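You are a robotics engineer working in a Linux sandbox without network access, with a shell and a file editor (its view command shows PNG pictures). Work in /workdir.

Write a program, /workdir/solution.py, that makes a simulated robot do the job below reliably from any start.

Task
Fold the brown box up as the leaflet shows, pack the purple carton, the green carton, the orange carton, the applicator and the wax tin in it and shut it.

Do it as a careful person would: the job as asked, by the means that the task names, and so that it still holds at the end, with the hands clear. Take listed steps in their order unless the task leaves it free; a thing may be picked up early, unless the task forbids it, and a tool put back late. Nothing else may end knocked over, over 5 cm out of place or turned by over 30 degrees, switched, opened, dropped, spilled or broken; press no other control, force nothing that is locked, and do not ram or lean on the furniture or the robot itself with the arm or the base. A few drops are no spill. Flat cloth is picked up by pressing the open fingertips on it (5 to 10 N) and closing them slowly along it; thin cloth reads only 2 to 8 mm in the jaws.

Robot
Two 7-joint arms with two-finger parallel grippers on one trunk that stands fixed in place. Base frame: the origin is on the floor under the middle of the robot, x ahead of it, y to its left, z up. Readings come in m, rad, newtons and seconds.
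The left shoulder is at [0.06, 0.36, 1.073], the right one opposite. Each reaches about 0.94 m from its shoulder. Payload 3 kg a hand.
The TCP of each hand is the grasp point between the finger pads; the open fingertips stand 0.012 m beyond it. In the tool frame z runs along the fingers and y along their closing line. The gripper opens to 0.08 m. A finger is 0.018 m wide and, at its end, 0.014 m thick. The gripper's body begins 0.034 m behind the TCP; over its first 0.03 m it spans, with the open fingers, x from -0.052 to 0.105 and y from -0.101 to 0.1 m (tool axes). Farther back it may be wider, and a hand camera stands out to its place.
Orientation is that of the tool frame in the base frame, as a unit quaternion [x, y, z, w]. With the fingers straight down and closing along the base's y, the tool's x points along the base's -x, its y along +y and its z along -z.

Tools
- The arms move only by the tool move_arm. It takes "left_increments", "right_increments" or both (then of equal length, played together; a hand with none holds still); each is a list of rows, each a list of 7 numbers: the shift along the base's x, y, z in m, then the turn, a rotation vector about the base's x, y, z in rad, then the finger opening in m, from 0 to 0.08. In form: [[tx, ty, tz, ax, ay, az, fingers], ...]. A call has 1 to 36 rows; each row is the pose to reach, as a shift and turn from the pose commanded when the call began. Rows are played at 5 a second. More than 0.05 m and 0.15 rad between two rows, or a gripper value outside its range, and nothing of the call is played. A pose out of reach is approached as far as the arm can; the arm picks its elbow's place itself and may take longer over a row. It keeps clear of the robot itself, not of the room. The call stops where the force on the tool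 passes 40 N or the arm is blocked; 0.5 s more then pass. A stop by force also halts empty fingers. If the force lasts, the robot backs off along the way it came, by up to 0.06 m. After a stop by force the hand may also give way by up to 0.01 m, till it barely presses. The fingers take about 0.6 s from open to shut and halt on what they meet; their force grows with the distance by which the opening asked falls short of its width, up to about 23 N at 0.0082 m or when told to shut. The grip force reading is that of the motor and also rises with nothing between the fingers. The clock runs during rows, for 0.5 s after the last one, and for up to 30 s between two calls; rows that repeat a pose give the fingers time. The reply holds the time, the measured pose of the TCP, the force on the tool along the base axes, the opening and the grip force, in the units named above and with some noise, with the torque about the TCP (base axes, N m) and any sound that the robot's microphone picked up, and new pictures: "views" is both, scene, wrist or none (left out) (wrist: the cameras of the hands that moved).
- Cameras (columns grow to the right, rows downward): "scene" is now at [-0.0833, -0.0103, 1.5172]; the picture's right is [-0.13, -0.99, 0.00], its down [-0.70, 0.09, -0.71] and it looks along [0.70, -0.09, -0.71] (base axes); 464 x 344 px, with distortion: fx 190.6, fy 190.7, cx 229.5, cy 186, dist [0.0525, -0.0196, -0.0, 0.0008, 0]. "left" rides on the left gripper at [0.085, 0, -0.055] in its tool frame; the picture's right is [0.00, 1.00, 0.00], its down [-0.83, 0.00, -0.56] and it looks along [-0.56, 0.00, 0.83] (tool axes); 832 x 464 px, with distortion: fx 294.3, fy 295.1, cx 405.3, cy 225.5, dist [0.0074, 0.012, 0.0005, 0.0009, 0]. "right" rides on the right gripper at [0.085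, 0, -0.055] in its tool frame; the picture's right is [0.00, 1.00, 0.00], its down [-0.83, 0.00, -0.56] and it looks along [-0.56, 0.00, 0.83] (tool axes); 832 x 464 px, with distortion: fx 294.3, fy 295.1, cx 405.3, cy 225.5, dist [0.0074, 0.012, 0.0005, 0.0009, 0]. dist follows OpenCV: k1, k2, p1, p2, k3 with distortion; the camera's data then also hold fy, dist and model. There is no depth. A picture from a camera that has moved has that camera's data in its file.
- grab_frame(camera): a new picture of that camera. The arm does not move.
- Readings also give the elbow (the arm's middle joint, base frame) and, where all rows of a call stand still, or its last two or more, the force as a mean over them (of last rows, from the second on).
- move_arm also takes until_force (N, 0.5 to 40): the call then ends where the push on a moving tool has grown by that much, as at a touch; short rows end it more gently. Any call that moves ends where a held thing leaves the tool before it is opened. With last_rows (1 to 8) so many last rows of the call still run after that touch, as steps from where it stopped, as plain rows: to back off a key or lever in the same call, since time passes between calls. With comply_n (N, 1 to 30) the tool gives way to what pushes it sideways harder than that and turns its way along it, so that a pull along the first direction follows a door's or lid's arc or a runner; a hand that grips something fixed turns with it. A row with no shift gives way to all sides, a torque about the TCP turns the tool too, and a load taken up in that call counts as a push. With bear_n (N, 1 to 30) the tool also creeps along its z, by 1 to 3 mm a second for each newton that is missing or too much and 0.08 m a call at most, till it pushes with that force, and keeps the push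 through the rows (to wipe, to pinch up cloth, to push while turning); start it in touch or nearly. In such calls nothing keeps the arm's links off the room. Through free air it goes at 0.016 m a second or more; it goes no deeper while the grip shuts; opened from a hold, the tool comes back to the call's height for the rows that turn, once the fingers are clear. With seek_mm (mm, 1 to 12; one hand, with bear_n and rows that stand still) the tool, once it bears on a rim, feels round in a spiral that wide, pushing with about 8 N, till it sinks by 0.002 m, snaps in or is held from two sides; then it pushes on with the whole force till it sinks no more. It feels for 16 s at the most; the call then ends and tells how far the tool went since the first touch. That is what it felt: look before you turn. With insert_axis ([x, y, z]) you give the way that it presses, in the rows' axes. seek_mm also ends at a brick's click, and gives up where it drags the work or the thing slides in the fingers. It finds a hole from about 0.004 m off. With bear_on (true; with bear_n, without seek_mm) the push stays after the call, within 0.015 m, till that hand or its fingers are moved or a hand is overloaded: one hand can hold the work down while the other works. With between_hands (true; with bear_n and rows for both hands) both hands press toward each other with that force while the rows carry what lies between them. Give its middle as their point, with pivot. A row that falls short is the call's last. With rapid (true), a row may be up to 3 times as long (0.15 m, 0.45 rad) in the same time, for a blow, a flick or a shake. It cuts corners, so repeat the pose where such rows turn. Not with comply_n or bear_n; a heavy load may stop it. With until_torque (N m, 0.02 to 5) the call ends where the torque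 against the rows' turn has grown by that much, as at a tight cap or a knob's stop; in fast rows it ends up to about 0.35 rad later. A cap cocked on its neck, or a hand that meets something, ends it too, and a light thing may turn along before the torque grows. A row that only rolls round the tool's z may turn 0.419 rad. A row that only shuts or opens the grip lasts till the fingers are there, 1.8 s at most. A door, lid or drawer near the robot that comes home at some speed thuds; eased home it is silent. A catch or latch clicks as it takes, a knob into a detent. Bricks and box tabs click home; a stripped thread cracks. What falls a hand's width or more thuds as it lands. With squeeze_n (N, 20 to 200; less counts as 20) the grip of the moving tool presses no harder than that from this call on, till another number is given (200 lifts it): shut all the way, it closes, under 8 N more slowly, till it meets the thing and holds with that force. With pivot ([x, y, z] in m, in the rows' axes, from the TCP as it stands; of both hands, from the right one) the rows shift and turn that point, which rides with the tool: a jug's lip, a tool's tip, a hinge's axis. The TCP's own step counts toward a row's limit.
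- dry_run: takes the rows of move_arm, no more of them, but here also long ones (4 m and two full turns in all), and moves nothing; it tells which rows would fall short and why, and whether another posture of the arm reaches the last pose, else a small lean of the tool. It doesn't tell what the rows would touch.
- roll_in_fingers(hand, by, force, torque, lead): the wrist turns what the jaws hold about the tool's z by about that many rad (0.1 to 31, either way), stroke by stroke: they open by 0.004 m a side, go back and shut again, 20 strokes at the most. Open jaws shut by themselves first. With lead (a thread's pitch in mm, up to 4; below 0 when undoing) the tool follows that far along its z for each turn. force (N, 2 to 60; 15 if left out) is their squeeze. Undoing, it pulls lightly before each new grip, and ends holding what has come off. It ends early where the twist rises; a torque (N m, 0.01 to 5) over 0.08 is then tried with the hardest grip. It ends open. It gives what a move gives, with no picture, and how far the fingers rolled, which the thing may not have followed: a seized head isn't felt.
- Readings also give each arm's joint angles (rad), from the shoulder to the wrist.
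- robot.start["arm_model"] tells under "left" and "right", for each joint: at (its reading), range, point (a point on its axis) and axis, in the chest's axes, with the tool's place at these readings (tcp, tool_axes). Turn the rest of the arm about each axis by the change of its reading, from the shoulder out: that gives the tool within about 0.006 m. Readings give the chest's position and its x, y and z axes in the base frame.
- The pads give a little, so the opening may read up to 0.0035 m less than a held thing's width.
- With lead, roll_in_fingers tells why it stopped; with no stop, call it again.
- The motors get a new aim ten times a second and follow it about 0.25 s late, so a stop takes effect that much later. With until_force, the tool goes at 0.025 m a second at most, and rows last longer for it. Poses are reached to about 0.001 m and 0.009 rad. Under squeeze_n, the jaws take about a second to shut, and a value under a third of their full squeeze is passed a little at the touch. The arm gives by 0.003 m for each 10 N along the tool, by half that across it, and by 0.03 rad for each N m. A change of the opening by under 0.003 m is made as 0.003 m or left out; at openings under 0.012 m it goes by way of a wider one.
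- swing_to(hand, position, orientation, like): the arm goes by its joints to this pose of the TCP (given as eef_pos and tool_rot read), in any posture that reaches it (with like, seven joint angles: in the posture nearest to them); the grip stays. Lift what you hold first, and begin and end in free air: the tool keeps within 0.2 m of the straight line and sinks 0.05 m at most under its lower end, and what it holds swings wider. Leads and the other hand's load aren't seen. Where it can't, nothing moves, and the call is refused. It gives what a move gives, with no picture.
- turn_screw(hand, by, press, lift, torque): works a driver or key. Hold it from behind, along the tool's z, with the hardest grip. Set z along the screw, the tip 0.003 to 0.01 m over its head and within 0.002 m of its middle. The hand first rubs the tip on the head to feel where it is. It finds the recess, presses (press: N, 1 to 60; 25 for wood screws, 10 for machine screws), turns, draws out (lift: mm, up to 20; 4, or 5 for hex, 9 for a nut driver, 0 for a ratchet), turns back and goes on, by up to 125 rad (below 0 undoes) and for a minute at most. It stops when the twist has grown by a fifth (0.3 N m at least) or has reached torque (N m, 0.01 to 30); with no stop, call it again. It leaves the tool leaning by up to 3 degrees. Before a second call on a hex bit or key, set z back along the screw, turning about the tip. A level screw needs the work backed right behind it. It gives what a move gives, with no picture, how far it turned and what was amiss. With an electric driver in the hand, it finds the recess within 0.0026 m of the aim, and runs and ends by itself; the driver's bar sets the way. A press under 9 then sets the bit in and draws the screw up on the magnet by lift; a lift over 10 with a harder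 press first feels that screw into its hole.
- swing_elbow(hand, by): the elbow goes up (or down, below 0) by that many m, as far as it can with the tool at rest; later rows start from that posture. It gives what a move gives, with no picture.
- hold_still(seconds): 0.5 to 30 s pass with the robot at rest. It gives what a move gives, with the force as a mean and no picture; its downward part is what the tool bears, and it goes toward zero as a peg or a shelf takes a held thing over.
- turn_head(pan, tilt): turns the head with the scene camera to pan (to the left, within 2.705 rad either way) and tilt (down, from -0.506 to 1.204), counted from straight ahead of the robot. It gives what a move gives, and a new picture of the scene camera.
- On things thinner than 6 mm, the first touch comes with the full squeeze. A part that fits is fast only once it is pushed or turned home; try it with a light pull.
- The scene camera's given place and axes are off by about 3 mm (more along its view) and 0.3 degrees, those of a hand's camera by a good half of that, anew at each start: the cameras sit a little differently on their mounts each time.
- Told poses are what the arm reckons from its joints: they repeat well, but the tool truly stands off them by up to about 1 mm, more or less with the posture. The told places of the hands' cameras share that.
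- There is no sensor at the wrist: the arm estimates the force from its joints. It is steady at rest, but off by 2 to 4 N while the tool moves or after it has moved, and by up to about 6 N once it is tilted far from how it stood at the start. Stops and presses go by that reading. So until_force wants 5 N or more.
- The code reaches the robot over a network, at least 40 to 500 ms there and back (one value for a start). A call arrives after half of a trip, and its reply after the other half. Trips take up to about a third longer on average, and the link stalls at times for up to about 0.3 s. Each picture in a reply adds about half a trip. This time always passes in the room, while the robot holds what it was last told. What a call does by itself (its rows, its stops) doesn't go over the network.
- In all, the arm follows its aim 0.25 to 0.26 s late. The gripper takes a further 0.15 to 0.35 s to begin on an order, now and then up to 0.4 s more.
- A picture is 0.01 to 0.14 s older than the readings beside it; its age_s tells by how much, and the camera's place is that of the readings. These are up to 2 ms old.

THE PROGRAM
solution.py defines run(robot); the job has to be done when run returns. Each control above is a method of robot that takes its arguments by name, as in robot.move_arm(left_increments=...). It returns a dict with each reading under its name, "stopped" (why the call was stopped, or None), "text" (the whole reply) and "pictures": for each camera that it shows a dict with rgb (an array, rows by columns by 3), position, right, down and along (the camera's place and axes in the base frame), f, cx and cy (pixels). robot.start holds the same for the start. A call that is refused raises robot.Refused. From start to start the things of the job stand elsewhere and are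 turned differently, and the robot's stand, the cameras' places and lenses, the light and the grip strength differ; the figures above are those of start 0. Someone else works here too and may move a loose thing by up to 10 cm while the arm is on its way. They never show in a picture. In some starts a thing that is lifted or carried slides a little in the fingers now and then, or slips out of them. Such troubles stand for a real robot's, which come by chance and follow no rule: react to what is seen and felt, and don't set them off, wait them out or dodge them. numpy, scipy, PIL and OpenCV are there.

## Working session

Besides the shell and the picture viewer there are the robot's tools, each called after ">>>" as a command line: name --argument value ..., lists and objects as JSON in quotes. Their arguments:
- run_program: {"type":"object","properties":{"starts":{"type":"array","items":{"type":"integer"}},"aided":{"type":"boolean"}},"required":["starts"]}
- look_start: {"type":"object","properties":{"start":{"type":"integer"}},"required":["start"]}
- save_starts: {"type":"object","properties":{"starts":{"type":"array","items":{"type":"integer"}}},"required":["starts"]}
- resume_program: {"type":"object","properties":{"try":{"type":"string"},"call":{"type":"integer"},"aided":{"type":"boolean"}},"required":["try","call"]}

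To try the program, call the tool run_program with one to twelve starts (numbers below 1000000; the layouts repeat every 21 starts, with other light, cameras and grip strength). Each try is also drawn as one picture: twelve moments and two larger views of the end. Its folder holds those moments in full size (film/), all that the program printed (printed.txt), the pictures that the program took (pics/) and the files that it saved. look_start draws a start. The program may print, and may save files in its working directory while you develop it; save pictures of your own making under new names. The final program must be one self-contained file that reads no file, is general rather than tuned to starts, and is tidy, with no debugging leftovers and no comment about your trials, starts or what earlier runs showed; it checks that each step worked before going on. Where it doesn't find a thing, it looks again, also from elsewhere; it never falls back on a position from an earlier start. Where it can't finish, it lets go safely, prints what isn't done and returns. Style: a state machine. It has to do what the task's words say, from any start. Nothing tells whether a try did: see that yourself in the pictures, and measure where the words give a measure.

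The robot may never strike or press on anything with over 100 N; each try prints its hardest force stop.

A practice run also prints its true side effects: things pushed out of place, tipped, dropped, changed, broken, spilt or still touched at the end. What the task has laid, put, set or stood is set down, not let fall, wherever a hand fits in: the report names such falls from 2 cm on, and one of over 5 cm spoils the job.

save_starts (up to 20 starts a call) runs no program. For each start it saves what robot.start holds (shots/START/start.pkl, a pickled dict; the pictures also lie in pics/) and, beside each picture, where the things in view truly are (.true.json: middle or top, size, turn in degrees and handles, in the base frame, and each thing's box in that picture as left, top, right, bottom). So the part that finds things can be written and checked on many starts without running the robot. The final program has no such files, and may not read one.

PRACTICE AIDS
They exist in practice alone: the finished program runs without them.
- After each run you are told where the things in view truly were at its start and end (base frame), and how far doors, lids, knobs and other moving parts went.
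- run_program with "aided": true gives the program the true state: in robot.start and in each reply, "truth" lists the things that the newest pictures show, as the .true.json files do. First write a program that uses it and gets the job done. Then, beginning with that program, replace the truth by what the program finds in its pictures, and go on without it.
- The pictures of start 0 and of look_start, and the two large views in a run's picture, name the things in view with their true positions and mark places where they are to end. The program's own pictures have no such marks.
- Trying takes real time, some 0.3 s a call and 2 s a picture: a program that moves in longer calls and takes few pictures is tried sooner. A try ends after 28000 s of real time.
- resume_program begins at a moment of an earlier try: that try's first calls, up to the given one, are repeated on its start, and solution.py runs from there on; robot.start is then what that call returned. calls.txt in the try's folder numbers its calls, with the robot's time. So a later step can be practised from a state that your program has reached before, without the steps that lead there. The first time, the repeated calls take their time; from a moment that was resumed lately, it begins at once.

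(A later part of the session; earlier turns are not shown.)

```bash
cd /workdir && ls && wc -l src/*.py && cat src/build.sh
```

```text
dev
keep
pics
runs
shots
solution.py
src
start0
tmp
   247 src/a_geometry.py
   175 src/b_arms.py
   583 src/c_eyes.py
   581 src/d_hands.py
   203 src/e_pack.py
   253 src/f_job.py
   170 src/z_dev.py
  2212 total
#!/bin/bash
cd /workdir; if [ "$1" = final ]; then cat src/[a-f]_*.py > solution.py; else cat src/[a-f]_*.py src/z_dev.py $2 > solution.py; fi
python3 -c "import solution"
```

```bash
cd /workdir && cat src/c_eyes.py
```

```text
# ---------------------------------------------------------------------------- pictures

STEP, LINE = 0, 1       # the kinds of mark: a step in colour, a dark line
DIRECTIONS = 12
COLOURS = {             # range of hue and least depth of colour
    'wax tin': (-15, 13, 0.4), 'applicator': (13, 48, 0.19), 'purple carton': (45, 92, 0.25),
    'tray': (100, 160, 0.3), 'towel': (160, 205, 0.3), 'green carton': (190, 250, 0.25),
    'orange carton': (-60, -15, 0.48), 'wood': (-100, -54, 0.14),
}


def bell(across, width, along, length=5):
    weights = np.exp(-0.5 * (across / width) ** 2 - 0.5 * (along / length) ** 2).astype(np.float32)
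    return weights / weights.sum()


def largest_patch(mask):
    mask = cv2.morphologyEx(mask.astype(np.uint8), cv2.MORPH_OPEN, np.ones((3, 3)))
    count, labels, stats, _ = cv2.connectedComponentsWithStats(mask)
    return labels == 1 + np.argmax(stats[1:, cv2.CC_STAT_AREA]) if count > 1 else mask > 0


class View:
    """A picture with the pose of its camera. The mount is the camera's error: m and rad, in its own axes."""

    FOCUS = 0.27    # the mount's error turns the camera about the point this far ahead
    WOOD = (0.13, -0.29)    # the logarithms of the wood's red and blue over its green, in white light
    FINGER = np.array([(0.34, 0.24), (0.64, 0.24), (1.3, 0.9), (0.55, 0.9), (0.34, 0.56)])

    def __init__(self, picture, mount=np.zeros(6)):
        axes = np.array([picture[axis] for axis in ('right', 'down', 'along')], float)
        self.told = np.array(picture['position'], float), axes
        self.lens = np.array([[picture['f'], 0, picture['cx']], [0, picture['fy'], picture['cy']], [0, 0, 1]])
        self.rgb, inside = (cv2.undistort(image, self.lens, np.array(picture['dist'], float))
                            for image in (picture['rgb'], np.full(picture['rgb'].shape[:2], 255, np.uint8)))
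        for side in (-1, 1):
            finger = self.FINGER * [side, 1] * self.lens.diagonal()[:2] + self.lens[:2, 2]
            cv2.fillPoly(inside, [finger.astype(np.int32)], 0)
        self.free = cv2.erode(inside, np.ones((9, 9)), borderValue=0) > 250
        self.remount(mount)

    def remount(self, mount):
        position, axes = self.told
        self.axes = Rot.from_rotvec(mount[3:]).as_matrix() @ axes
        self.position = position + mount[:3] @ axes + self.FOCUS * (axes[2] - self.axes[2])

    def project(self, points):
        seen = (points - self.position) @ (self.lens @ self.axes).T
        return seen[..., :2] / np.maximum(seen[..., 2:], 1e-3)

    def from_above(self, image, xs, ys):
        """An image of this view redrawn on the table top: rows along x, columns along y."""
        pixels = self.project(np.stack(np.broadcast_arrays(xs[:, None], ys[None, :], TABLE), -1)).astype(np.float32)
        return cv2.remap(image.astype(np.uint8), pixels[..., 0], pixels[..., 1], cv2.INTER_NEAREST) > 0

    def spot(self, pixel, z):
        """The point at this height that a pixel shows."""
        ray = np.linalg.solve(self.lens @ self.axes, [*pixel, 1])
        return self.position + ray * (z - self.position[2]) / min(ray[2], -1e-3)

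    def brown(self):
        """The pixels that show wood or card."""
        hue, saturation, value = cv2.split(cv2.cvtColor(cv2.blur(self.rgb, (5, 5)), cv2.COLOR_RGB2HSV))
        warm = self.free & (hue > 5) & (hue < 34) & (saturation > 25) & (value > 50)
        return warm & (saturation > 0.55 * np.percentile(saturation[warm], 85)) if warm.sum() > 5000 else self.free

    def table(self):
        """The pixels within the outline of the table top."""
        outline = cv2.convexHull(cv2.findNonZero(np.uint8(largest_patch(self.brown))))
        return cv2.fillConvexPoly(np.zeros(self.free.shape, np.uint8), outline, 1) > 0

    def colours(self):
        """The hue and the depth of each pixel's colour. The wood tells the colour of the light."""
        rgb = cv2.GaussianBlur(self.rgb, (3, 3), 0)
        log, clipped = np.log(rgb + np.float32(8)), rgb[..., 0] > 250
        log[clipped & (rgb[..., 1] < 220), 0] += 0.12
        chroma = log[..., [0, 2]] - log[..., [1]]
        wood = self.brown & ~clipped if (self.brown & ~clipped).sum() > 3000 else self.brown
        red, blue = cv2.split(chroma - np.median(chroma[wood], 0) + np.float32(self.WOOD))
        return np.degrees(np.arctan2(blue, red)), np.hypot(red, blue)

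    def painted(self, name):
        """The pixels that have the colour of this thing."""
        (hue, depth), (least, most, palest) = self.colours, COLOURS[name]
        return ((hue - least) % 360 < most - least) & (depth > palest) & self.free

    def marks(self):
        """How much each pixel looks like a mark, by kind and direction: sharp maps and spread ones."""
        log = np.log(self.rgb.astype(np.float32) + 12)
        sharp, spread = np.zeros((2, 2, DIRECTIONS, *self.free.shape), np.float32)
        x, y = np.meshgrid(np.arange(-12, 13), np.arange(-12, 13))
        for k in range(DIRECTIONS):
            c, s = cosd(180 * k / DIRECTIONS), sind(180 * k / DIRECTIONS)
            along, across = x * c + y * s, y * c - x * s
            steps = cv2.filter2D(log, -1, across * (bell(across, 0.8, along) / 0.64 - bell(across, 2.2, along) / 6.9))
            usual = steps[::3, ::3][self.brown[::3, ::3]]
            size = np.linalg.norm(usual, axis=1)
            noise = np.linalg.cholesky(np.cov(usual[size <= np.percentile(size, 90)].T) + np.eye(3) * 0.0004 ** 2)
            step = (cv2.transform(steps, np.linalg.inv(noise)) ** 2).sum(2) / 9
            darker = cv2.filter2D(log[..., 1], -1, bell(across, 4, along) - bell(across, 1.6, along))
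            for kind, strength in ((STEP, step), (LINE, (np.maximum(darker, 0) / 0.012) ** 2)):
                mark = np.log1p(np.minimum(strength, 30))
                sharp[kind, k] = (mark - cv2.filter2D(mark, -1, bell(across, 4.5, along, 2))) * self.free
                wide = cv2.dilate(sharp[kind, k], np.ones((5, 5)))
                spread[kind, k] = (wide - cv2.blur(wide, (25, 25))) * self.free
        return sharp, spread

    def match(self, points, tangents, kinds, spread=False):
        """How well marks at these places in the room fit the picture."""
        if not points.size:
            return np.atleast_2d(points[..., 0])
        pixels = self.project(points)
        run = self.project(points + 0.002 * tangents) - pixels
        direction = np.rint(np.arctan2(run[..., 1], run[..., 0]) * DIRECTIONS / math.pi) % DIRECTIONS
        height, width = self.free.shape
        rows = np.clip(pixels[..., 1], 0, height - 1) + (kinds * DIRECTIONS + direction) * height
        maps = self.marks[spread].reshape(-1, width)
        return cv2.remap(maps, *(np.atleast_2d(a).astype(np.float32) for a in (pixels[..., 0], rows)), cv2.INTER_LINEAR)

    def shows(self, points):
        pixels = np.clip(self.project(points), 0, np.array(self.free.shape[::-1]) - 1)
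        column, row = np.moveaxis(pixels.astype(int), -1, 0)
        return self.free[row, column]


# ---------------------------------------------------------------------------- the box in the pictures

Marks = collections.namedtuple('Marks', 'points tangents kinds shown')
SLOTS = {               # dark lines: the slots for the tabs, and the gaps round the lid once it is shut
    'base': [((38, -85.3), (75, -85.3)), ((-38, -85.3), (-75, -85.3))],
    'lid': [((99.7, 150), (99.7, 315)), ((-99.7, 150), (-99.7, 315)), ((-95, 319.3), (95, 319.3))],
}


def pieces(start, end):
    """The middles and directions of short pieces of a line in the flat blank."""
    run = np.subtract(end, start)
    count = max(1, round(np.linalg.norm(run) / 13))
    shares = (np.arange(count) + 0.5) / count
    return [(*(start + share * run), *unit(run)) for share in shares if np.linalg.norm(run) > 6]


def blank_lines():
    """For each panel, the pieces of its cut edges, of its crease and of its slots."""
    lines = {}
    for name, panel in PANELS.items():
        children = [child.outline for child in PANELS.values() if child.parent == name]
        cuts = []
        for start, end in zip(panel.outline, panel.outline[1:]):
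            for piece in pieces(start, end):
                inside = (cv2.pointPolygonTest(np.float32(child), piece[:2], True) for child in children)
                if name != 'base' and max(inside, default=-9) < -1:
                    cuts.append(piece)
        crease = pieces(panel.outline[-1], panel.outline[0]) if panel.parent else []
        slots = [piece for start, end in SLOTS.get(name, []) for piece in pieces(start, end)]
        lines[name] = [np.array(found).reshape(-1, 4) for found in (cuts, crease, slots)]
    return lines


LINES = blank_lines()


def hidden(points, eye, frames):
    """Which of the points lie behind a panel, seen from the eye."""
    behind = np.zeros(points.shape[:2], bool)
    for name, (turn, shift) in frames.items():
        source, target = ((p - shift[:, None]) @ turn - [0, 0, CARD / 2] for p in (eye, points))
        share = target[..., 2:] / (target[..., 2:] - source[..., 2:] + 1e-9)
        hit = (target + share * (source - target))[..., :2]
        corners = cv2.convexHull(np.float32(PANELS[name].outline))[:, 0]
        inward = (np.roll(corners, -1, 0) - corners) @ [[0, 1], [-1, 0]]
        within = (hit @ inward.T > (corners * inward).sum(1)).all(-1)
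        behind |= within & (share[..., 0] > 0) & (share[..., 0] < 1) & (np.abs(target[..., 2]) > 2.2)
    return behind


def box_marks(folds, names, eye):
    """The marks that these panels leave in a picture taken from the eye, all in the box's axes."""
    frames, parts = panel_frames(folds), []
    sources = {name: (eye - shift[:, None]) @ turn for name, (turn, shift) in frames.items()}
    count = max(np.size(fold) for fold in folds.values())

    def add(lines, height, kind, shown, inward=0.0):
        flat = np.column_stack([lines[:, :2], np.full(len(lines), height)]) - inward
        points = np.broadcast_to(flat @ np.swapaxes(turn, 1, 2) + shift[:, None], (count, len(lines), 3))
        tangents = np.broadcast_to(lines[:, 2:] @ np.swapaxes(turn, 1, 2)[:, :2], points.shape)
        parts.append((points, tangents, np.full(points.shape[:2], kind), np.broadcast_to(shown, points.shape[:2])))

    for name in names:
        (turn, shift), (cuts, crease, slots), panel = frames[name], LINES[name], PANELS[name]
        inner_face = sources[name][..., 2] > CARD / 2
        middle = np.mean(panel.outline, 0)
        normals = cuts[:, [3, 2]] * [1, -1]
        normals *= np.sign(((cuts[:, :2] - middle) * normals).sum(1, keepdims=True))
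        sight = sources[name] - np.column_stack([cuts[:, :2], np.zeros(len(cuts))])
        cut_face = (sight[..., :2] * normals).sum(-1) > 0.3 * np.linalg.norm(sight, axis=-1)
        add(cuts, CARD, STEP, inner_face | cut_face)
        add(cuts, 0, STEP, ~inner_face | cut_face)
        add(slots, CARD / 2, LINE, inner_face if name == 'base' else turn[:, 2, 2:] < -0.99)
        if panel.parent:
            fold = np.reshape(folds[name], (-1, 1))
            corner = np.tan(np.radians(np.minimum(fold, 100) / 2))[..., None] * CARD / 2 * [*panel.outward, 0]
            groove = inner_face & (sources[panel.parent][..., 2] > CARD / 2)
            add(crease, CARD, LINE, groove, -corner)
            add(crease, CARD, STEP, groove & (fold > 25), -corner)
            add(crease, 0, STEP, ~inner_face & (fold > 25), corner / 2)
    points, tangents, kinds, shown = (np.concatenate(part, 1) for part in zip(*parts))
    return Marks(points, tangents, kinds, shown & ~hidden(points, eye, frames))


def family(*names):
    """These panels and all that hang on them."""
    found = list(names)
    for name in HINGED:
        if PANELS[name].parent in found and name not in found:
            found.append(name)
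    return found


def climb(score, start, spans, rounds=4):
    """Raises the score by scanning one coordinate after the other, over ever shorter spans."""
    best = np.array(start, float)
    for shrink in 0.55 ** np.arange(rounds):
        for step in np.diag(spans) * shrink / 5:
            best = max((best + k * step for k in (0, -1, 1, -2, 2, -3, 3, -4, 4, -5, 5)), key=score)
    return best


class BoxFit:
    """Lays the box over some views until its edges and creases lie on those in the pictures."""

    FAIR = 0.45     # the least quality of a fit that is believed
    SURE = 0.75     # the quality at which no better fit is sought

    def __init__(self, views, box, open_lid=False):
        self.views, self.box = views, box.copy()
        self.most = {**dict.fromkeys(HINGED, 125), 'back': 95, 'lid': 78 if open_lid else 100}

    def pose(self):
        return np.array([*self.box.origin[:2], self.box.yaw])

    def shown_marks(self, names, every=1):
        found = [box_marks(self.box.folds, names, self.box.local(view.position)) for view in self.views]
        return [[part[marks.shown][::every] for part in marks[:3]] for marks in found]

    def matches(self, marks, poses, spread=False):
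        """For each pose (x, y, yaw) of the box, the match of each mark."""
        poses = np.atleast_2d(poses)
        turns = Rot.from_euler('z', -poses[:, 2:]).as_matrix()
        origins = np.column_stack([poses[:, :2], np.full(len(poses), TABLE)])[:, None]
        return np.hstack([view.match(points @ turns / 1000 + origins, tangents @ turns, kinds, spread)
                          for view, (points, tangents, kinds) in zip(self.views, marks)])

    def search(self, names, reach, swing):
        """Tries all poses within reach (m) and swing of the present one."""
        shifts = np.arange(-reach, reach + 0.001, 0.004)
        grid = np.stack(np.meshgrid(shifts, shifts, [0.0]), -1).reshape(-1, 3) + self.pose()
        marks, peaks = self.shown_marks(names, 3), []
        for turn in np.radians(np.arange(-swing, swing + 0.1, 1.5)):
            scores = self.matches(marks, grid + [0, 0, turn], True).sum(1)
            peaks += [(scores[k], *(grid[k] + [0, 0, turn])) for k in np.argsort(scores)[-2:]]
        marks = self.shown_marks(names)

        def score(pose):
            return self.matches(marks, pose).sum()

        best = max((climb(score, peak[1:], [0.004, 0.004, 0.018]) for peak in sorted(peaks)[-5:]), key=score)
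        self.box = Box(*best, self.box.folds)

    def polish(self):
        marks = self.shown_marks(PANELS)
        best = climb(lambda pose: self.matches(marks, pose).sum(), self.pose(), [0.001, 0.001, 0.005], 3)
        self.box = Box(*best, self.box.folds)

    def calibrate(self, mount):
        """Fits the camera's mount together with the pose, and gives the mount."""
        marks = self.shown_marks(PANELS)

        def score(values):
            for view in self.views:
                view.remount(values[3:])
            return self.matches(marks, values[:3]).sum() - ((values[3:] / 0.003) ** 2).sum()
< truncated lines 289-301 >
...(grid < self.most[name]) for name, grid in zip(names, grids)], 0)
        tried = {name: grid[possible] for name, grid in zip(names, grids)}
        scores = -stiffness * sum(np.minimum(np.abs(folds - self.box.folds[name]), 30) for name, folds in tried.items())
        turn = self.box.turn.as_matrix().T
        for view in self.views:
            marks = box_marks({**self.box.folds, **tried}, family(*names), self.box.local(view.position))
            match = view.match(marks.points @ turn / 1000 + self.box.origin, marks.tangents @ turn, marks.kinds)
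            scores = scores + (match * marks.shown).sum(1)
        self.box.folds.update({name: float(folds[np.argmax(scores)]) for name, folds in tried.items()})

    def settle(self, box, groups, moved):
        """Fits the folds of these groups of panels, then all folds. Gives the quality and the box."""
        self.box = box.copy()
        for group in groups:
            self.scan(group, 0.03)
        self.polish()
        for name in HINGED:
            self.scan([name], 0.1 if name in moved else 1.5)
        self.polish()
        whole = self.quality(PANELS)
        return (whole if self.quality(family(*moved) or PANELS) > self.FAIR else 0), self.box

    def track(self, moved):
        """Finds the box near where it was, with these panels folded anyhow. Tells whether it did."""
        still = [name for name in PANELS if name not in family(*moved)]
        singles = [[name] for name in moved]
        chains = [[PANELS[name].parent, name] for name in moved if PANELS[name].parent in moved]
        before, best = self.box, (0, self.box)
        ajar = [(PANELS, 0.024, 6, gape) for gape in (16, 26, 8) if 'lid' in moved]
        for names, reach, swing, gape in ((still, 0.048, 12, 0), (PANELS, 0.048, 12, 0), *ajar, (still, 0.16, 42, 0)):
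            self.box = before.copy(lid=before.folds['lid'] - gape)
            self.search(names, reach, swing)
            if self.quality(names) > self.FAIR:
                found = self.box
                fits = [self.settle(found, first + singles, moved) for first in ([chains, []] if chains else [[]])]
                best = max(best, *fits, key=lambda fit: fit[0])
            if best[0] > self.SURE:
                break
        self.box = best[1]
        return best[0] > self.FAIR

    def quality(self, names):
        """The mean match of the marks that these panels should leave in the pictures."""
        marks = self.shown_marks(names)
        seen = sum(view.shows(self.box.origin + self.box.turn.apply(points) / 1000).sum()
                   for view, (points, _, _) in zip(self.views, marks) if len(points))
        return self.matches(marks, self.pose()).sum() / (seen + 10)


# ---------------------------------------------------------------------------- the goods in the pictures

GOODS = {'purple carton': (75, 28, 26), 'green carton': (70, 40, 18), 'orange carton': (80, 26, 20),
         'applicator': (70, 32, 22), 'wax tin': (45, 45, 20)}
TIN = 'wax tin'
Good = collections.namedtuple('Good', 'name foot yaw size tilt', defaults=[0])  # foot: half its height below its middle


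def postures(name, fallen, upturned):
    """The ways a good may lie, each as the good over the origin, its corners and the trust in such a fit.

    A carton may lie on its side. A good that has fallen may also lie on something, lean on it or stand on end.
    Of the upright tin only the red lid counts.
    """
    length, width, height = GOODS[name]
    sizes = [((length, width, height), 1.0)]
    if name == TIN:
        levels = (-0.5 if upturned else 0.15, 0.5)
        shape = np.array([(cosd(a) / 2, sind(a) / 2, z) for a in range(0, 360, 15) for z in levels])
    else:
        shape = np.array(list(itertools.product((-0.5, 0.5), repeat=3)))
        sizes += [((length, height, width), 0.87)] * (width - height > 3)
    askew = [(0, 22), (0, 55)] + [(tilt, 0) for tilt in (-65, -45, -22, 22, 45, 65, 90)]
    for (size, trust), (tilt, support) in itertools.product(sizes, [(0, 0)] + askew * fallen):
        middle = support + (length * sind(abs(tilt)) + size[2] * cosd(tilt)) / 2
        corners = turn_about([0, 1, 0], tilt).apply(shape * size) + UP * middle
        good = Good(name, UP * (middle - size[2] / 2) / 1000, 0, size, tilt)
        yield good, corners / 1000, trust * (0.95 if tilt or support else 1)


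class GoodFit:
    """Lays a good over some views until its outline holds most of its colour and of its grey parts.

    These are a carton's label and, upside down, the tin's bright base and the applicator's dark pad.
    """

    def __init__(self, views, name, upturned=False):
        self.views, self.name, self.upturned = views, name, upturned
        self.own = [view.painted(name) for view in views]
        self.weights = []
        for view, own in zip(views, self.own):
            other = functools.reduce(np.logical_or, map(view.painted, GOODS))
            green = cv2.blur(view.rgb[..., 1], (5, 5))
            bright = green > 0.7 * np.median(green[view.brown])
            grey = (view.colours[1] < 0.17) & (~bright & view.table if name == 'applicator' else bright)
            cases = [own, ~view.free, grey, view.painted('tray'), view.painted('wood'), other]
            weights = [1, 0, 0.7 if 'carton' in name or upturned else 0.1, -1, -0.2 if 'orange' in name else -1, -0.4]
            self.weights.append(np.select(cases, weights, 0.2).astype(np.float32))

    def blotches(self):
        """Where patches of the good's colour lie. Upside down, the colour only fringes a grey patch."""
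        found = []
        for view, own, weights in zip(self.views, self.own, self.weights):
            own = cv2.erode(np.uint8(own), np.ones((2, 2)))
            patches = cv2.dilate(np.uint8(weights > 0.5), np.ones((4, 4))) if self.upturned else own
            count, labels, _, middles = cv2.connectedComponentsWithStats(patches)
            areas = np.bincount(labels[own > 0], minlength=count)
            for k in 1 + np.argsort(-areas[1:])[:4]:
                spot = view.spot(middles[k], TABLE + 0.02)
                if areas[k] > 25 and all(np.linalg.norm(spot - other) > 0.03 for other in found):
                    found.append(spot)
        return found

    def cover(self, corners):
        """For each view, the weights within the outline, its pixels in sight and its area."""
        found = np.zeros((len(self.views), 3))
        for k, (view, weights) in enumerate(zip(self.views, self.weights)):
            pixels = np.clip(view.project(corners), -999, 1999)
            (left, top), (right, bottom) = np.maximum([pixels.min(0), pixels.max(0) + 2], 0).astype(int)
            patch = weights[top:bottom, left:right]
            if patch.size:
                hull = cv2.convexHull(np.int32((pixels - [left, top]) * 16))
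                inside = patch[cv2.fillConvexPoly(np.zeros(patch.shape, np.uint8), hull, 1, shift=4) > 0]
                found[k] = inside.sum(), np.count_nonzero(inside), cv2.contourArea(hull) / 256
        return found

    def find(self, possible, floor_at, fallen):
        """The good that fits best at a possible place, or None."""
        spots, tries = list(filter(possible, self.blotches())), []
        for (good, corners, trust), spot in itertools.product(postures(self.name, fallen, self.upturned), spots):

            def cover(pose, corners=corners, z=floor_at(spot)):
                c, s = cosd(pose[2]), sind(pose[2])
                return self.cover(corners @ [[c, s, 0], [-s, c, 0], [0, 0, 1]] + [*pose[:2], z])

            def score(pose, cover=cover, trust=trust):
                return cover(pose)[:, 0].sum() * trust

            for yaw in (0,) if self.name == TIN and not fallen else (0, 45, 90, 135):
                pose = climb(score, [*spot[:2], yaw], [0.025, 0.025, 30], 1 + fallen)
                tries.append((score(pose), pose, good, score, cover))
        best, most = None, 0
        for _, pose, good, score, cover in sorted(tries, key=lambda found: -found[0])[:12 if fallen else 4]:
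            pose = climb(score, pose, [0.012, 0.012, 16], 5)
            weight, seen, area = cover(pose).T
            if score(pose) > most and possible(pose):
                whole = ((weight > 0.4 * seen) & (seen > 0.97 * area) & (area > 250)).any()
                best = good._replace(foot=good.foot + [*pose[:2], floor_at(pose)], yaw=pose[2]) if whole else None
                most = score(pose)
        return best


# ---------------------------------------------------------------------------- looking

Room = collections.namedtuple('Room', 'edge tray towel')


def measure_room(views):
    """The table's near edge and the points that the tray and the towel cover."""
    xs, ys = np.arange(0.44, 1.0, 0.002), np.arange(-0.95, 0.45, 0.002)
    grid = np.stack(np.meshgrid(xs, ys, indexing='ij'), -1)
    tray = towel = np.zeros(grid.shape[:2], bool)
    edges = []
    for view in views:
        tray = tray | largest_patch(view.from_above(view.painted('tray'), xs, ys) & (ys > -0.25))
        towel = towel | largest_patch(view.from_above(view.painted('towel'), xs, ys) & (ys < -0.35))
        wood = view.from_above(view.brown, xs, ys).astype(np.uint8)
        first = cv2.morphologyEx(wood, cv2.MORPH_OPEN, np.ones((7, 7))).argmax(0)
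        in_sight = view.from_above(view.free, xs, ys)[first - 3, np.arange(len(ys))]
        edges += list(xs[first[(first > 2) & in_sight & (xs[first] < view.position[0])]])
    if len(edges) < 50 or tray.sum() < 2000:
        raise Setback("the table's edge or the tray is not in sight")
    counts = np.convolve(np.histogram(edges, xs - 0.001)[0], np.ones(3), 'same')
    return Room(xs[np.argmax(counts)], grid[tray], grid[towel])


class Eyes:
    """Takes the wrist cameras where they see best and finds the box and the goods."""

    AHEAD = np.array([1.0, 0, 0])

    def __init__(self, arms):
        self.arms = arms
        self.mount = {LEFT: np.zeros(6), RIGHT: np.zeros(6)}
        self.room = None
        self.views = []     # the latest views of the box
        self.fallen = set()     # the goods that have fallen at some time

    def view(self, hand):
        return View(self.arms.picture(hand), self.mount[hand])

    def view_from(self, hand, position, heading, slant=22):
        """Takes the hand's camera to a position, slanted from the vertical towards the heading."""
        turn = tool_turn(heading * sind(slant - 34) - UP * cosd(slant - 34), -heading)
        tip = position + turn.apply([-0.085, 0, 0.055 + TIP])
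        while stretch(hand, tip, turn) > REACH - 0.015:
            tip += unit((SHOULDER[hand] - tip) * [1, 1, 0]) * 0.005
        self.arms.travel(hand, tip, turn, 80, height=tip[2])
        return self.view(hand)

    def view_box(self, box, x, y, heading):
        position = box.point(x, y, 0)
        position[2] = max(TABLE + 0.25, box.top() + 0.14)
        return self.view_from(RIGHT, position, box.way(*heading, 0))

    def survey(self):
        """Finds the flat blank, fits the right camera's mount to it and measures the room."""
        wide = []
        for y in (-0.25, -0.05, -0.45):
            wide.append(self.view_from(RIGHT, np.array([0.6, y, TABLE + 0.33]), self.AHEAD, 14))
            fit = BoxFit(wide, Box(0.7, -0.2, math.pi))
            fit.search(PANELS, 0.22, 42)
            if fit.quality(PANELS) > fit.FAIR:
                break
        else:
            raise Setback('the blank is not in sight')
        close = [self.view_box(fit.box, *place) for place in ((80, 60, (-1, 0)), (0, 60, (0, -1)), (-80, 60, (1, 0)))]
        close.append(self.view_from(RIGHT, np.array([0.6, fit.box.origin[1] - 0.33, TABLE + 0.3]), self.AHEAD, 14))
        fit = BoxFit(close, fit.box)
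        fit.search(PANELS, 0.012, 3)
        self.mount[RIGHT] = fit.calibrate(np.zeros(6))
        if fit.quality(PANELS) < 0.7:
            self.mount[RIGHT] = np.zeros(6)
            raise Setback('the blank does not lie still')
        self.arms.park(RIGHT)
        left = self.view_from(LEFT, np.array([0.6, 0.1, TABLE + 0.33]), self.AHEAD, 16)
        self.room = measure_room([*wide, close[-1], left])
        return fit.box

    def look(self, box, focus, moved):
        """The box as it stands now. The views centre on the focus, a Y of the box."""
        self.arms.park(LEFT)
        if self.arms.cramped(RIGHT):
            self.arms.park(RIGHT)
        for places in (((-70, 80, (0, -1)), (80, -40, (-1, 0))), ((60, 130, (0, -1)), (-80, 0, (1, 0)))):
            self.views = [self.view_box(box, x, focus + y, heading) for x, y, heading in places]
            fit = BoxFit(self.views, box, open_lid='lid' in moved and len(self.goods_showing(box)) > 1)
            if fit.track(moved):
                return fit.box
        raise Setback('the box is not found')

    def find_good(self, name, views, box, near=None):
        tray = cv2.convexHull(np.float32(self.room.tray))

        def floor_at(spot):
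            if cv2.pointPolygonTest(tray, (float(spot[0]), float(spot[1])), False) > 0:
                return TABLE + 0.004
            return TABLE + CARD / 1000 * box.holds([*spot[:2], TABLE])

        def possible(spot):
            return (self.room.edge < spot[0] < 1.0 and -0.6 < spot[1] < 0.36
                    and (near is None or np.linalg.norm(spot[:2] - near[:2]) < 0.07))

        fallen = name in self.fallen
        good = GoodFit(views, name).find(possible, floor_at, fallen)
        if fallen and not good:
            good = GoodFit(views, name, upturned=True).find(possible, floor_at, fallen)
        return good

    def goods_showing(self, box):
        """The goods that the latest views show in the box."""
        goods = (self.find_good(name, self.views, box) for name in GOODS)
        return [good for good in goods if good and box.holds(good.foot)]

    def find_goods(self, box, packed):
        """All the goods, in the latest views of the box or else in new ones of the tray.

        A good that was seen packed is still there if another one now hides it.
        """
        goods = {name: self.find_good(name, self.views, box) for name in GOODS}
        seen = [good.foot for good in goods.values() if good]
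        for good in packed:
            if not goods[good.name] and any(np.linalg.norm(foot - good.foot) < 0.03 for foot in seen):
                goods[good.name] = good
        x, y = self.room.tray.mean(0)
        for position in ((x - 0.1, y), (x - 0.2, y - 0.15), (x - 0.15, y + 0.12), None):
            missing = [name for name, good in goods.items() if good is None]
            if not missing:
                return list(goods.values())
            if position is None:
                raise Setback(f'the {missing[0]} is not in sight')
            self.arms.park(RIGHT)
            view = self.view_from(LEFT, np.array([*position, TABLE + 0.28]), self.AHEAD, 22)
            goods.update({name: self.find_good(name, [view], box) for name in missing})
```

```bash
cd /workdir && cat src/e_pack.py
```

```text
# ---------------------------------------------------------------------------- packing

PLACES = {'purple carton': (-52, -25), 'green carton': (48, 44), 'orange carton': (-2, -22),
          'applicator': (50, -34), 'wax tin': (-40, 50)}
RELAY = (20, -170)      # where the left hand passes goods on to the right one
Grasp = collections.namedtuple('Grasp', 'good hand tip turn opening pitch height')


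def hand_outline(opening):
    """Points on the underside of a hand, from its fingertips in the tool's axes."""
    points = [(x, y, 47) for x in (-24, 0, 24) for y in np.linspace(-103, 103, 37)]
    points += [(x, y, up) for x, up in ((-52, 57), (70, 62), (89, 62), (108, 62)) for y in (-17, 17)]
    points += [(x, s * (opening / 2 + y), up) for x in (-9, 9) for s in (-1, 1)
               for y, up in ((0, 0), (7, 0), (14, 0), (20, 24), (26, 32))]
    return np.array(points) * [0.001, 0.001, -0.001]


def height_under(points, box, goods):
    """The height of the box's walls or of the goods under the points."""
    x, y, _ = np.moveaxis((points - box.origin) @ box.turn.as_matrix() * 1000, -1, 0)
    within, around = (np.abs(x) < 98) & (y > -81) & (y < 86), (np.abs(x) < 105) & (np.abs(y) < 95)
    heights = np.where(around & ~within, TABLE + 0.055, TABLE + CARD / 1000)
    for good in goods:
        local = (points - good.foot) @ turn_about(UP, good.yaw).as_matrix() * 1000
        over = (np.abs(local[..., :2]) < np.array(good.size[:2]) / 2 + 1.5).all(-1)
        heights = np.maximum(heights, over * (good.foot[2] + good.size[2] / 1000))
    return heights


def tray_rim(tray):
    """The four sides of the tray's rim, with a margin, as things to keep clear of."""
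    corners = cv2.boxPoints(cv2.minAreaRect(np.float32(tray)))
    return [Good('rim', np.array([*(a + b) / 2, TABLE]), atand(*(b - a)[::-1]), (1000 * np.linalg.norm(b - a), 18, 10))
            for a, b in zip(corners, np.roll(corners, 1, 0))]


def grasp_across(hand, box, good, room, others):
    """The plainest grasp across the good, with that much room in the jaws, that is in reach and clear, or None.

    The right hand grasps from straight above, as it must in the box. The left one may lean.
    """
    if hand == RIGHT and good.foot[1] > 0.07:
        return None
    leans, round_good = hand == LEFT, good.name == TIN and not good.tilt
    if round_good:
        yaws = [(yaw, 0) for yaw in range(0, 360, 15)]
    else:
        skews = (0, -15, 15, -30, 30, -40, 40) if leans else (0,)
        yaws = [(good.yaw + end + skew, skew) for end in (0, 180) for skew in skews]
    options = []
    for yaw, skew in yaws:
        twist = abs(wrap(math.radians(yaw + 180) - WRIST_MIDDLE[hand]))
        options += [(pitch + 2 * abs(roll) + height + 0.6 * abs(skew) + 4 * twist, yaw, skew, pitch, roll, height)
                    for pitch in (range(0, 46, 5) if leans else [0])
                    for roll in (range(-15, 16, 3) if leans and not round_good else [0])
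                    for height in range(9, good.size[2] - 4, 3) if twist < 2.6]
    for _, yaw, skew, pitch, roll, height in sorted(options):
        turn = (Rot.from_euler('ZY', [yaw, -pitch], degrees=True) * tool_turn(-UP, [1, 0, 0])
                * Rot.from_euler('x', roll, degrees=True))
        fingers, across = turn.apply(UP), turn_about(UP, yaw - skew).apply([0, 1, 0])
        drift = (good.size[2] - height) * (fingers @ across) / -fingers[2]      # of the tips, once beside the good
        tip = good.foot + (UP * height + across * drift / 2 + fingers * 4 * sind(pitch)) / 1000
        opening = (good.size[1] + abs(drift)) / cosd(skew) + 18 * abs(tand(skew)) + room
        if opening < 76 + room and stretch(hand, tip, turn) < REACH + 0.002:
            points = tip + turn.apply(np.vstack([hand_outline(opening), hand_outline(good.size[1])]))
            if (points[:, 2] - np.maximum(height_under(points, box, others), good.foot[2])).min() > 0.002:
                return Grasp(good, hand, tip, turn, min(opening, 80), pitch, tip[2] - good.foot[2])
    return None


def plan_grasp(hands, good, box, others):
    """A grasp with one of these hands, or None.

    A good that is hemmed in is taken narrowly or crosswise. One that sticks up is taken as low as the fingers get.
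    """
    length, width, height = good.size
    size = (length, height, width) if good.tilt == 90 else (width, length, height)
    ways = [(good, 14, others), (good, 7, others), (good._replace(yaw=good.yaw + 90, size=size), 10, others)]
    ways += [(good, 14, [])] * bool(good.tilt)
    return next(filter(None, (grasp_across(hand, box, *way) for way in ways for hand in hands)), None)


def best_spot(grasp, turn, box, others, spots, wish, room):
    """The spot nearest the wish with room for the good and the fingers; if there is none, one on top of others."""
    length, width, height = grasp.good.size
    feet = box.origin + box.turn.apply(np.column_stack([spots, np.zeros(len(spots))])) / 1000
    sole = np.mgrid[-0.5:0.5:5j, -0.5:0.5:9j, 0:1].reshape(3, -1).T * [width, length, 0] / 1000
    under = height_under(feet[:, None] + box.turn.apply(sole), box, others)
    feet[:, 2] = under.max(1)
    tips = feet + UP * grasp.height
    hand = tips[:, None] + turn.apply(np.vstack([hand_outline(width + room), hand_outline(width + 6)]))
    borne = (under > feet[:, 2:] - 0.003).mean(1)
    clear = (hand[..., 2] - height_under(hand, box, others)).min(1) > 0
    beyond = np.array([stretch(grasp.hand, tip, turn) > REACH for tip in tips])
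    cost = (np.linalg.norm(spots - wish, axis=1) + 300 * (feet[:, 2] > TABLE + 0.005) + 500 * (1 - borne)
            + 1000 * ~clear + 2000 * (feet[:, 2] + height / 1000 > TABLE + 0.052) + 4000 * beyond)
    return feet[np.argmin(cost)], turn


def plan_place(grasp, box, others):
    """Where the good goes in the box, and the hand's turn there."""
    length, width, _ = grasp.good.size
    place = PLACES[grasp.good.name]
    spots = place + np.mgrid[-120:121:3, -90:91:2].reshape(2, -1).T
    spots = spots[(np.abs(spots - [0, 4]) < [88 - width / 2, 80 - length / 2]).all(1)]     # leaves the flap room
    return best_spot(grasp, tool_turn(-UP, box.way(0, 1, 0)), box, others, spots, place, 6)


def plan_relay(grasp, box, others):
    """Where the good goes in front of the box for the right hand to take it, and the hand's turn there."""
    pitch = grasp.pitch + 35 * (grasp.good.tilt == 90)     # one that stood on end is tipped over
    ahead = -1 if grasp.hand == LEFT and pitch <= 10 else 1
    turn = tool_turn(box.way(0, ahead * sind(pitch), -cosd(pitch)), box.way(0, ahead, 0))
    spots = np.mgrid[-120:61:5, -220:-139:5].reshape(2, -1).T
    return best_spot(grasp, turn, box, others, spots, RELAY, 24)


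class Packer:
    """Picks goods up and sets them down."""

    def __init__(self, arms, eyes):
        self.arms, self.eyes = arms, eyes
        self.unplaced = set()   # the goods that were taken up and have not been set down since

    def approach(self, good, grasp, box, others):
        """Looks at the good from close by. Gives the grasp for where it lies now.

        A fallen good may lean or lie behind a wall; one picture then only tells how it lies across the jaws.
        """
        hand = grasp.hand
        self.arms.park(OTHER[hand])
        for _ in range(3):
            self.arms.travel(hand, grasp.tip - grasp.turn.apply(UP * 0.07), grasp.turn, 80)
            seen = self.eyes.find_good(good.name, [self.eyes.view(hand)], box, good.foot)
            if good.name in self.eyes.fallen:
                seen, across = seen or good, unit(grasp.turn.apply([0, 1, 0]) * [1, 1, 0])
                seen = good._replace(foot=good.foot + across * ((seen.foot - good.foot) @ across), yaw=seen.yaw)
            grasp = seen and plan_grasp([hand], seen, box, others)
            if not grasp:
                break
            if np.linalg.norm(seen.foot - good.foot) < 0.012:
                return grasp
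            good = seen
        raise Setback(f'the {good.name} is not where it was')

    def pick(self, grasp):
        arms, hand, good, back = self.arms, grasp.hand, grasp.good, -grasp.turn.apply(UP)
        arms.must(hand, *[(grasp.tip + back * 0.045, grasp.turn, grasp.opening)] * 3)
        down = arms.move(hand, (grasp.tip, grasp.turn), step=0.004, until_force=10)
        if not down and good.name not in self.unplaced:     # one that leans may meet the palm
            raise Setback(f'the fingers met something beside the {good.name}')
        arms.set_jaws(hand, 0)
        if not 0.5 * good.size[1] < arms.gap(hand) < good.size[1] + 8:
            raise Setback(f'the {good.name} is not between the fingers')
        self.unplaced.add(good.name)
        self.carry(grasp, (arms.aim[hand][0] + back * 0.03, grasp.turn), step=0.01)

    def carry(self, grasp, *waypoints, **options):
        """Moves with the good, and on if it slides in the fingers. Tells whether it arrived."""
        for _ in range(3):
            arrived = self.arms.move(grasp.hand, *waypoints, laden=True, **options)
            if self.arms.gap(grasp.hand) < 0.4 * min(grasp.good.size[:2]):
                raise Setback(f'the {grasp.good.name} slipped out')
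            if arrived:
                return True
            waypoints = waypoints[-1:]
        return False

    def put(self, grasp, foot, turn, lift, room=12, slack=0.05):
        """Carries the good so far above where it lay, and lowers it until it touches down.

        If that is more than the slack too early, the good stays in the hand. Tells whether it was set down.
        """
        arms, hand, good, tip = self.arms, grasp.hand, grasp.good, foot + UP * grasp.height
        here, here_turn = arms.aim[hand]
        above = np.array([*tip[:2], max(grasp.tip[2] + lift, here[2])])
        if not (self.carry(grasp, (np.array([*here[:2], above[2]]), here_turn))
                and self.carry(grasp, (above, turn), step=0.03)):
            return False
        arms.move(hand, (tip - UP * 0.003, turn), step=0.003, laden=True, until_force=7)
        tip, too_early = arms.tip(hand), arms.tip(hand)[2] > tip[2] + slack
        if too_early or arms.gap(hand) < 0.4 * min(good.size[:2]):
            self.carry(grasp, (above, turn), step=0.02)
            return False
        arms.must(hand, *[(tip, turn, min(good.size[1] + room, 80))] * 4, (tip - turn.apply(UP * 0.03), turn),
                  (tip + UP * 0.11, turn), step=0.02)
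        self.unplaced.discard(good.name)
        return True

    def pack(self, good, grasp, box, others):
        """Puts the good in the box if the right hand has it level and across; else lays it ready for that."""
        grasp = self.approach(good, grasp, box, others)
        self.pick(grasp)
        good = grasp.good
        ready = grasp.hand == RIGHT and good.size[0] >= good.size[1] and good.foot[2] < TABLE + 0.008
        if ready and self.put(grasp, *plan_place(grasp, box, others), 0.074, room=6, slack=0.012):
            return
        lift = 0.074 if box.local(good.foot)[1] > -150 else 0.042
        if not self.put(grasp, *plan_relay(grasp, box, others), lift):
            self.put(grasp, grasp.tip - UP * grasp.height, grasp.turn, lift)
            raise Setback(f'no room to set the {good.name} down')
```

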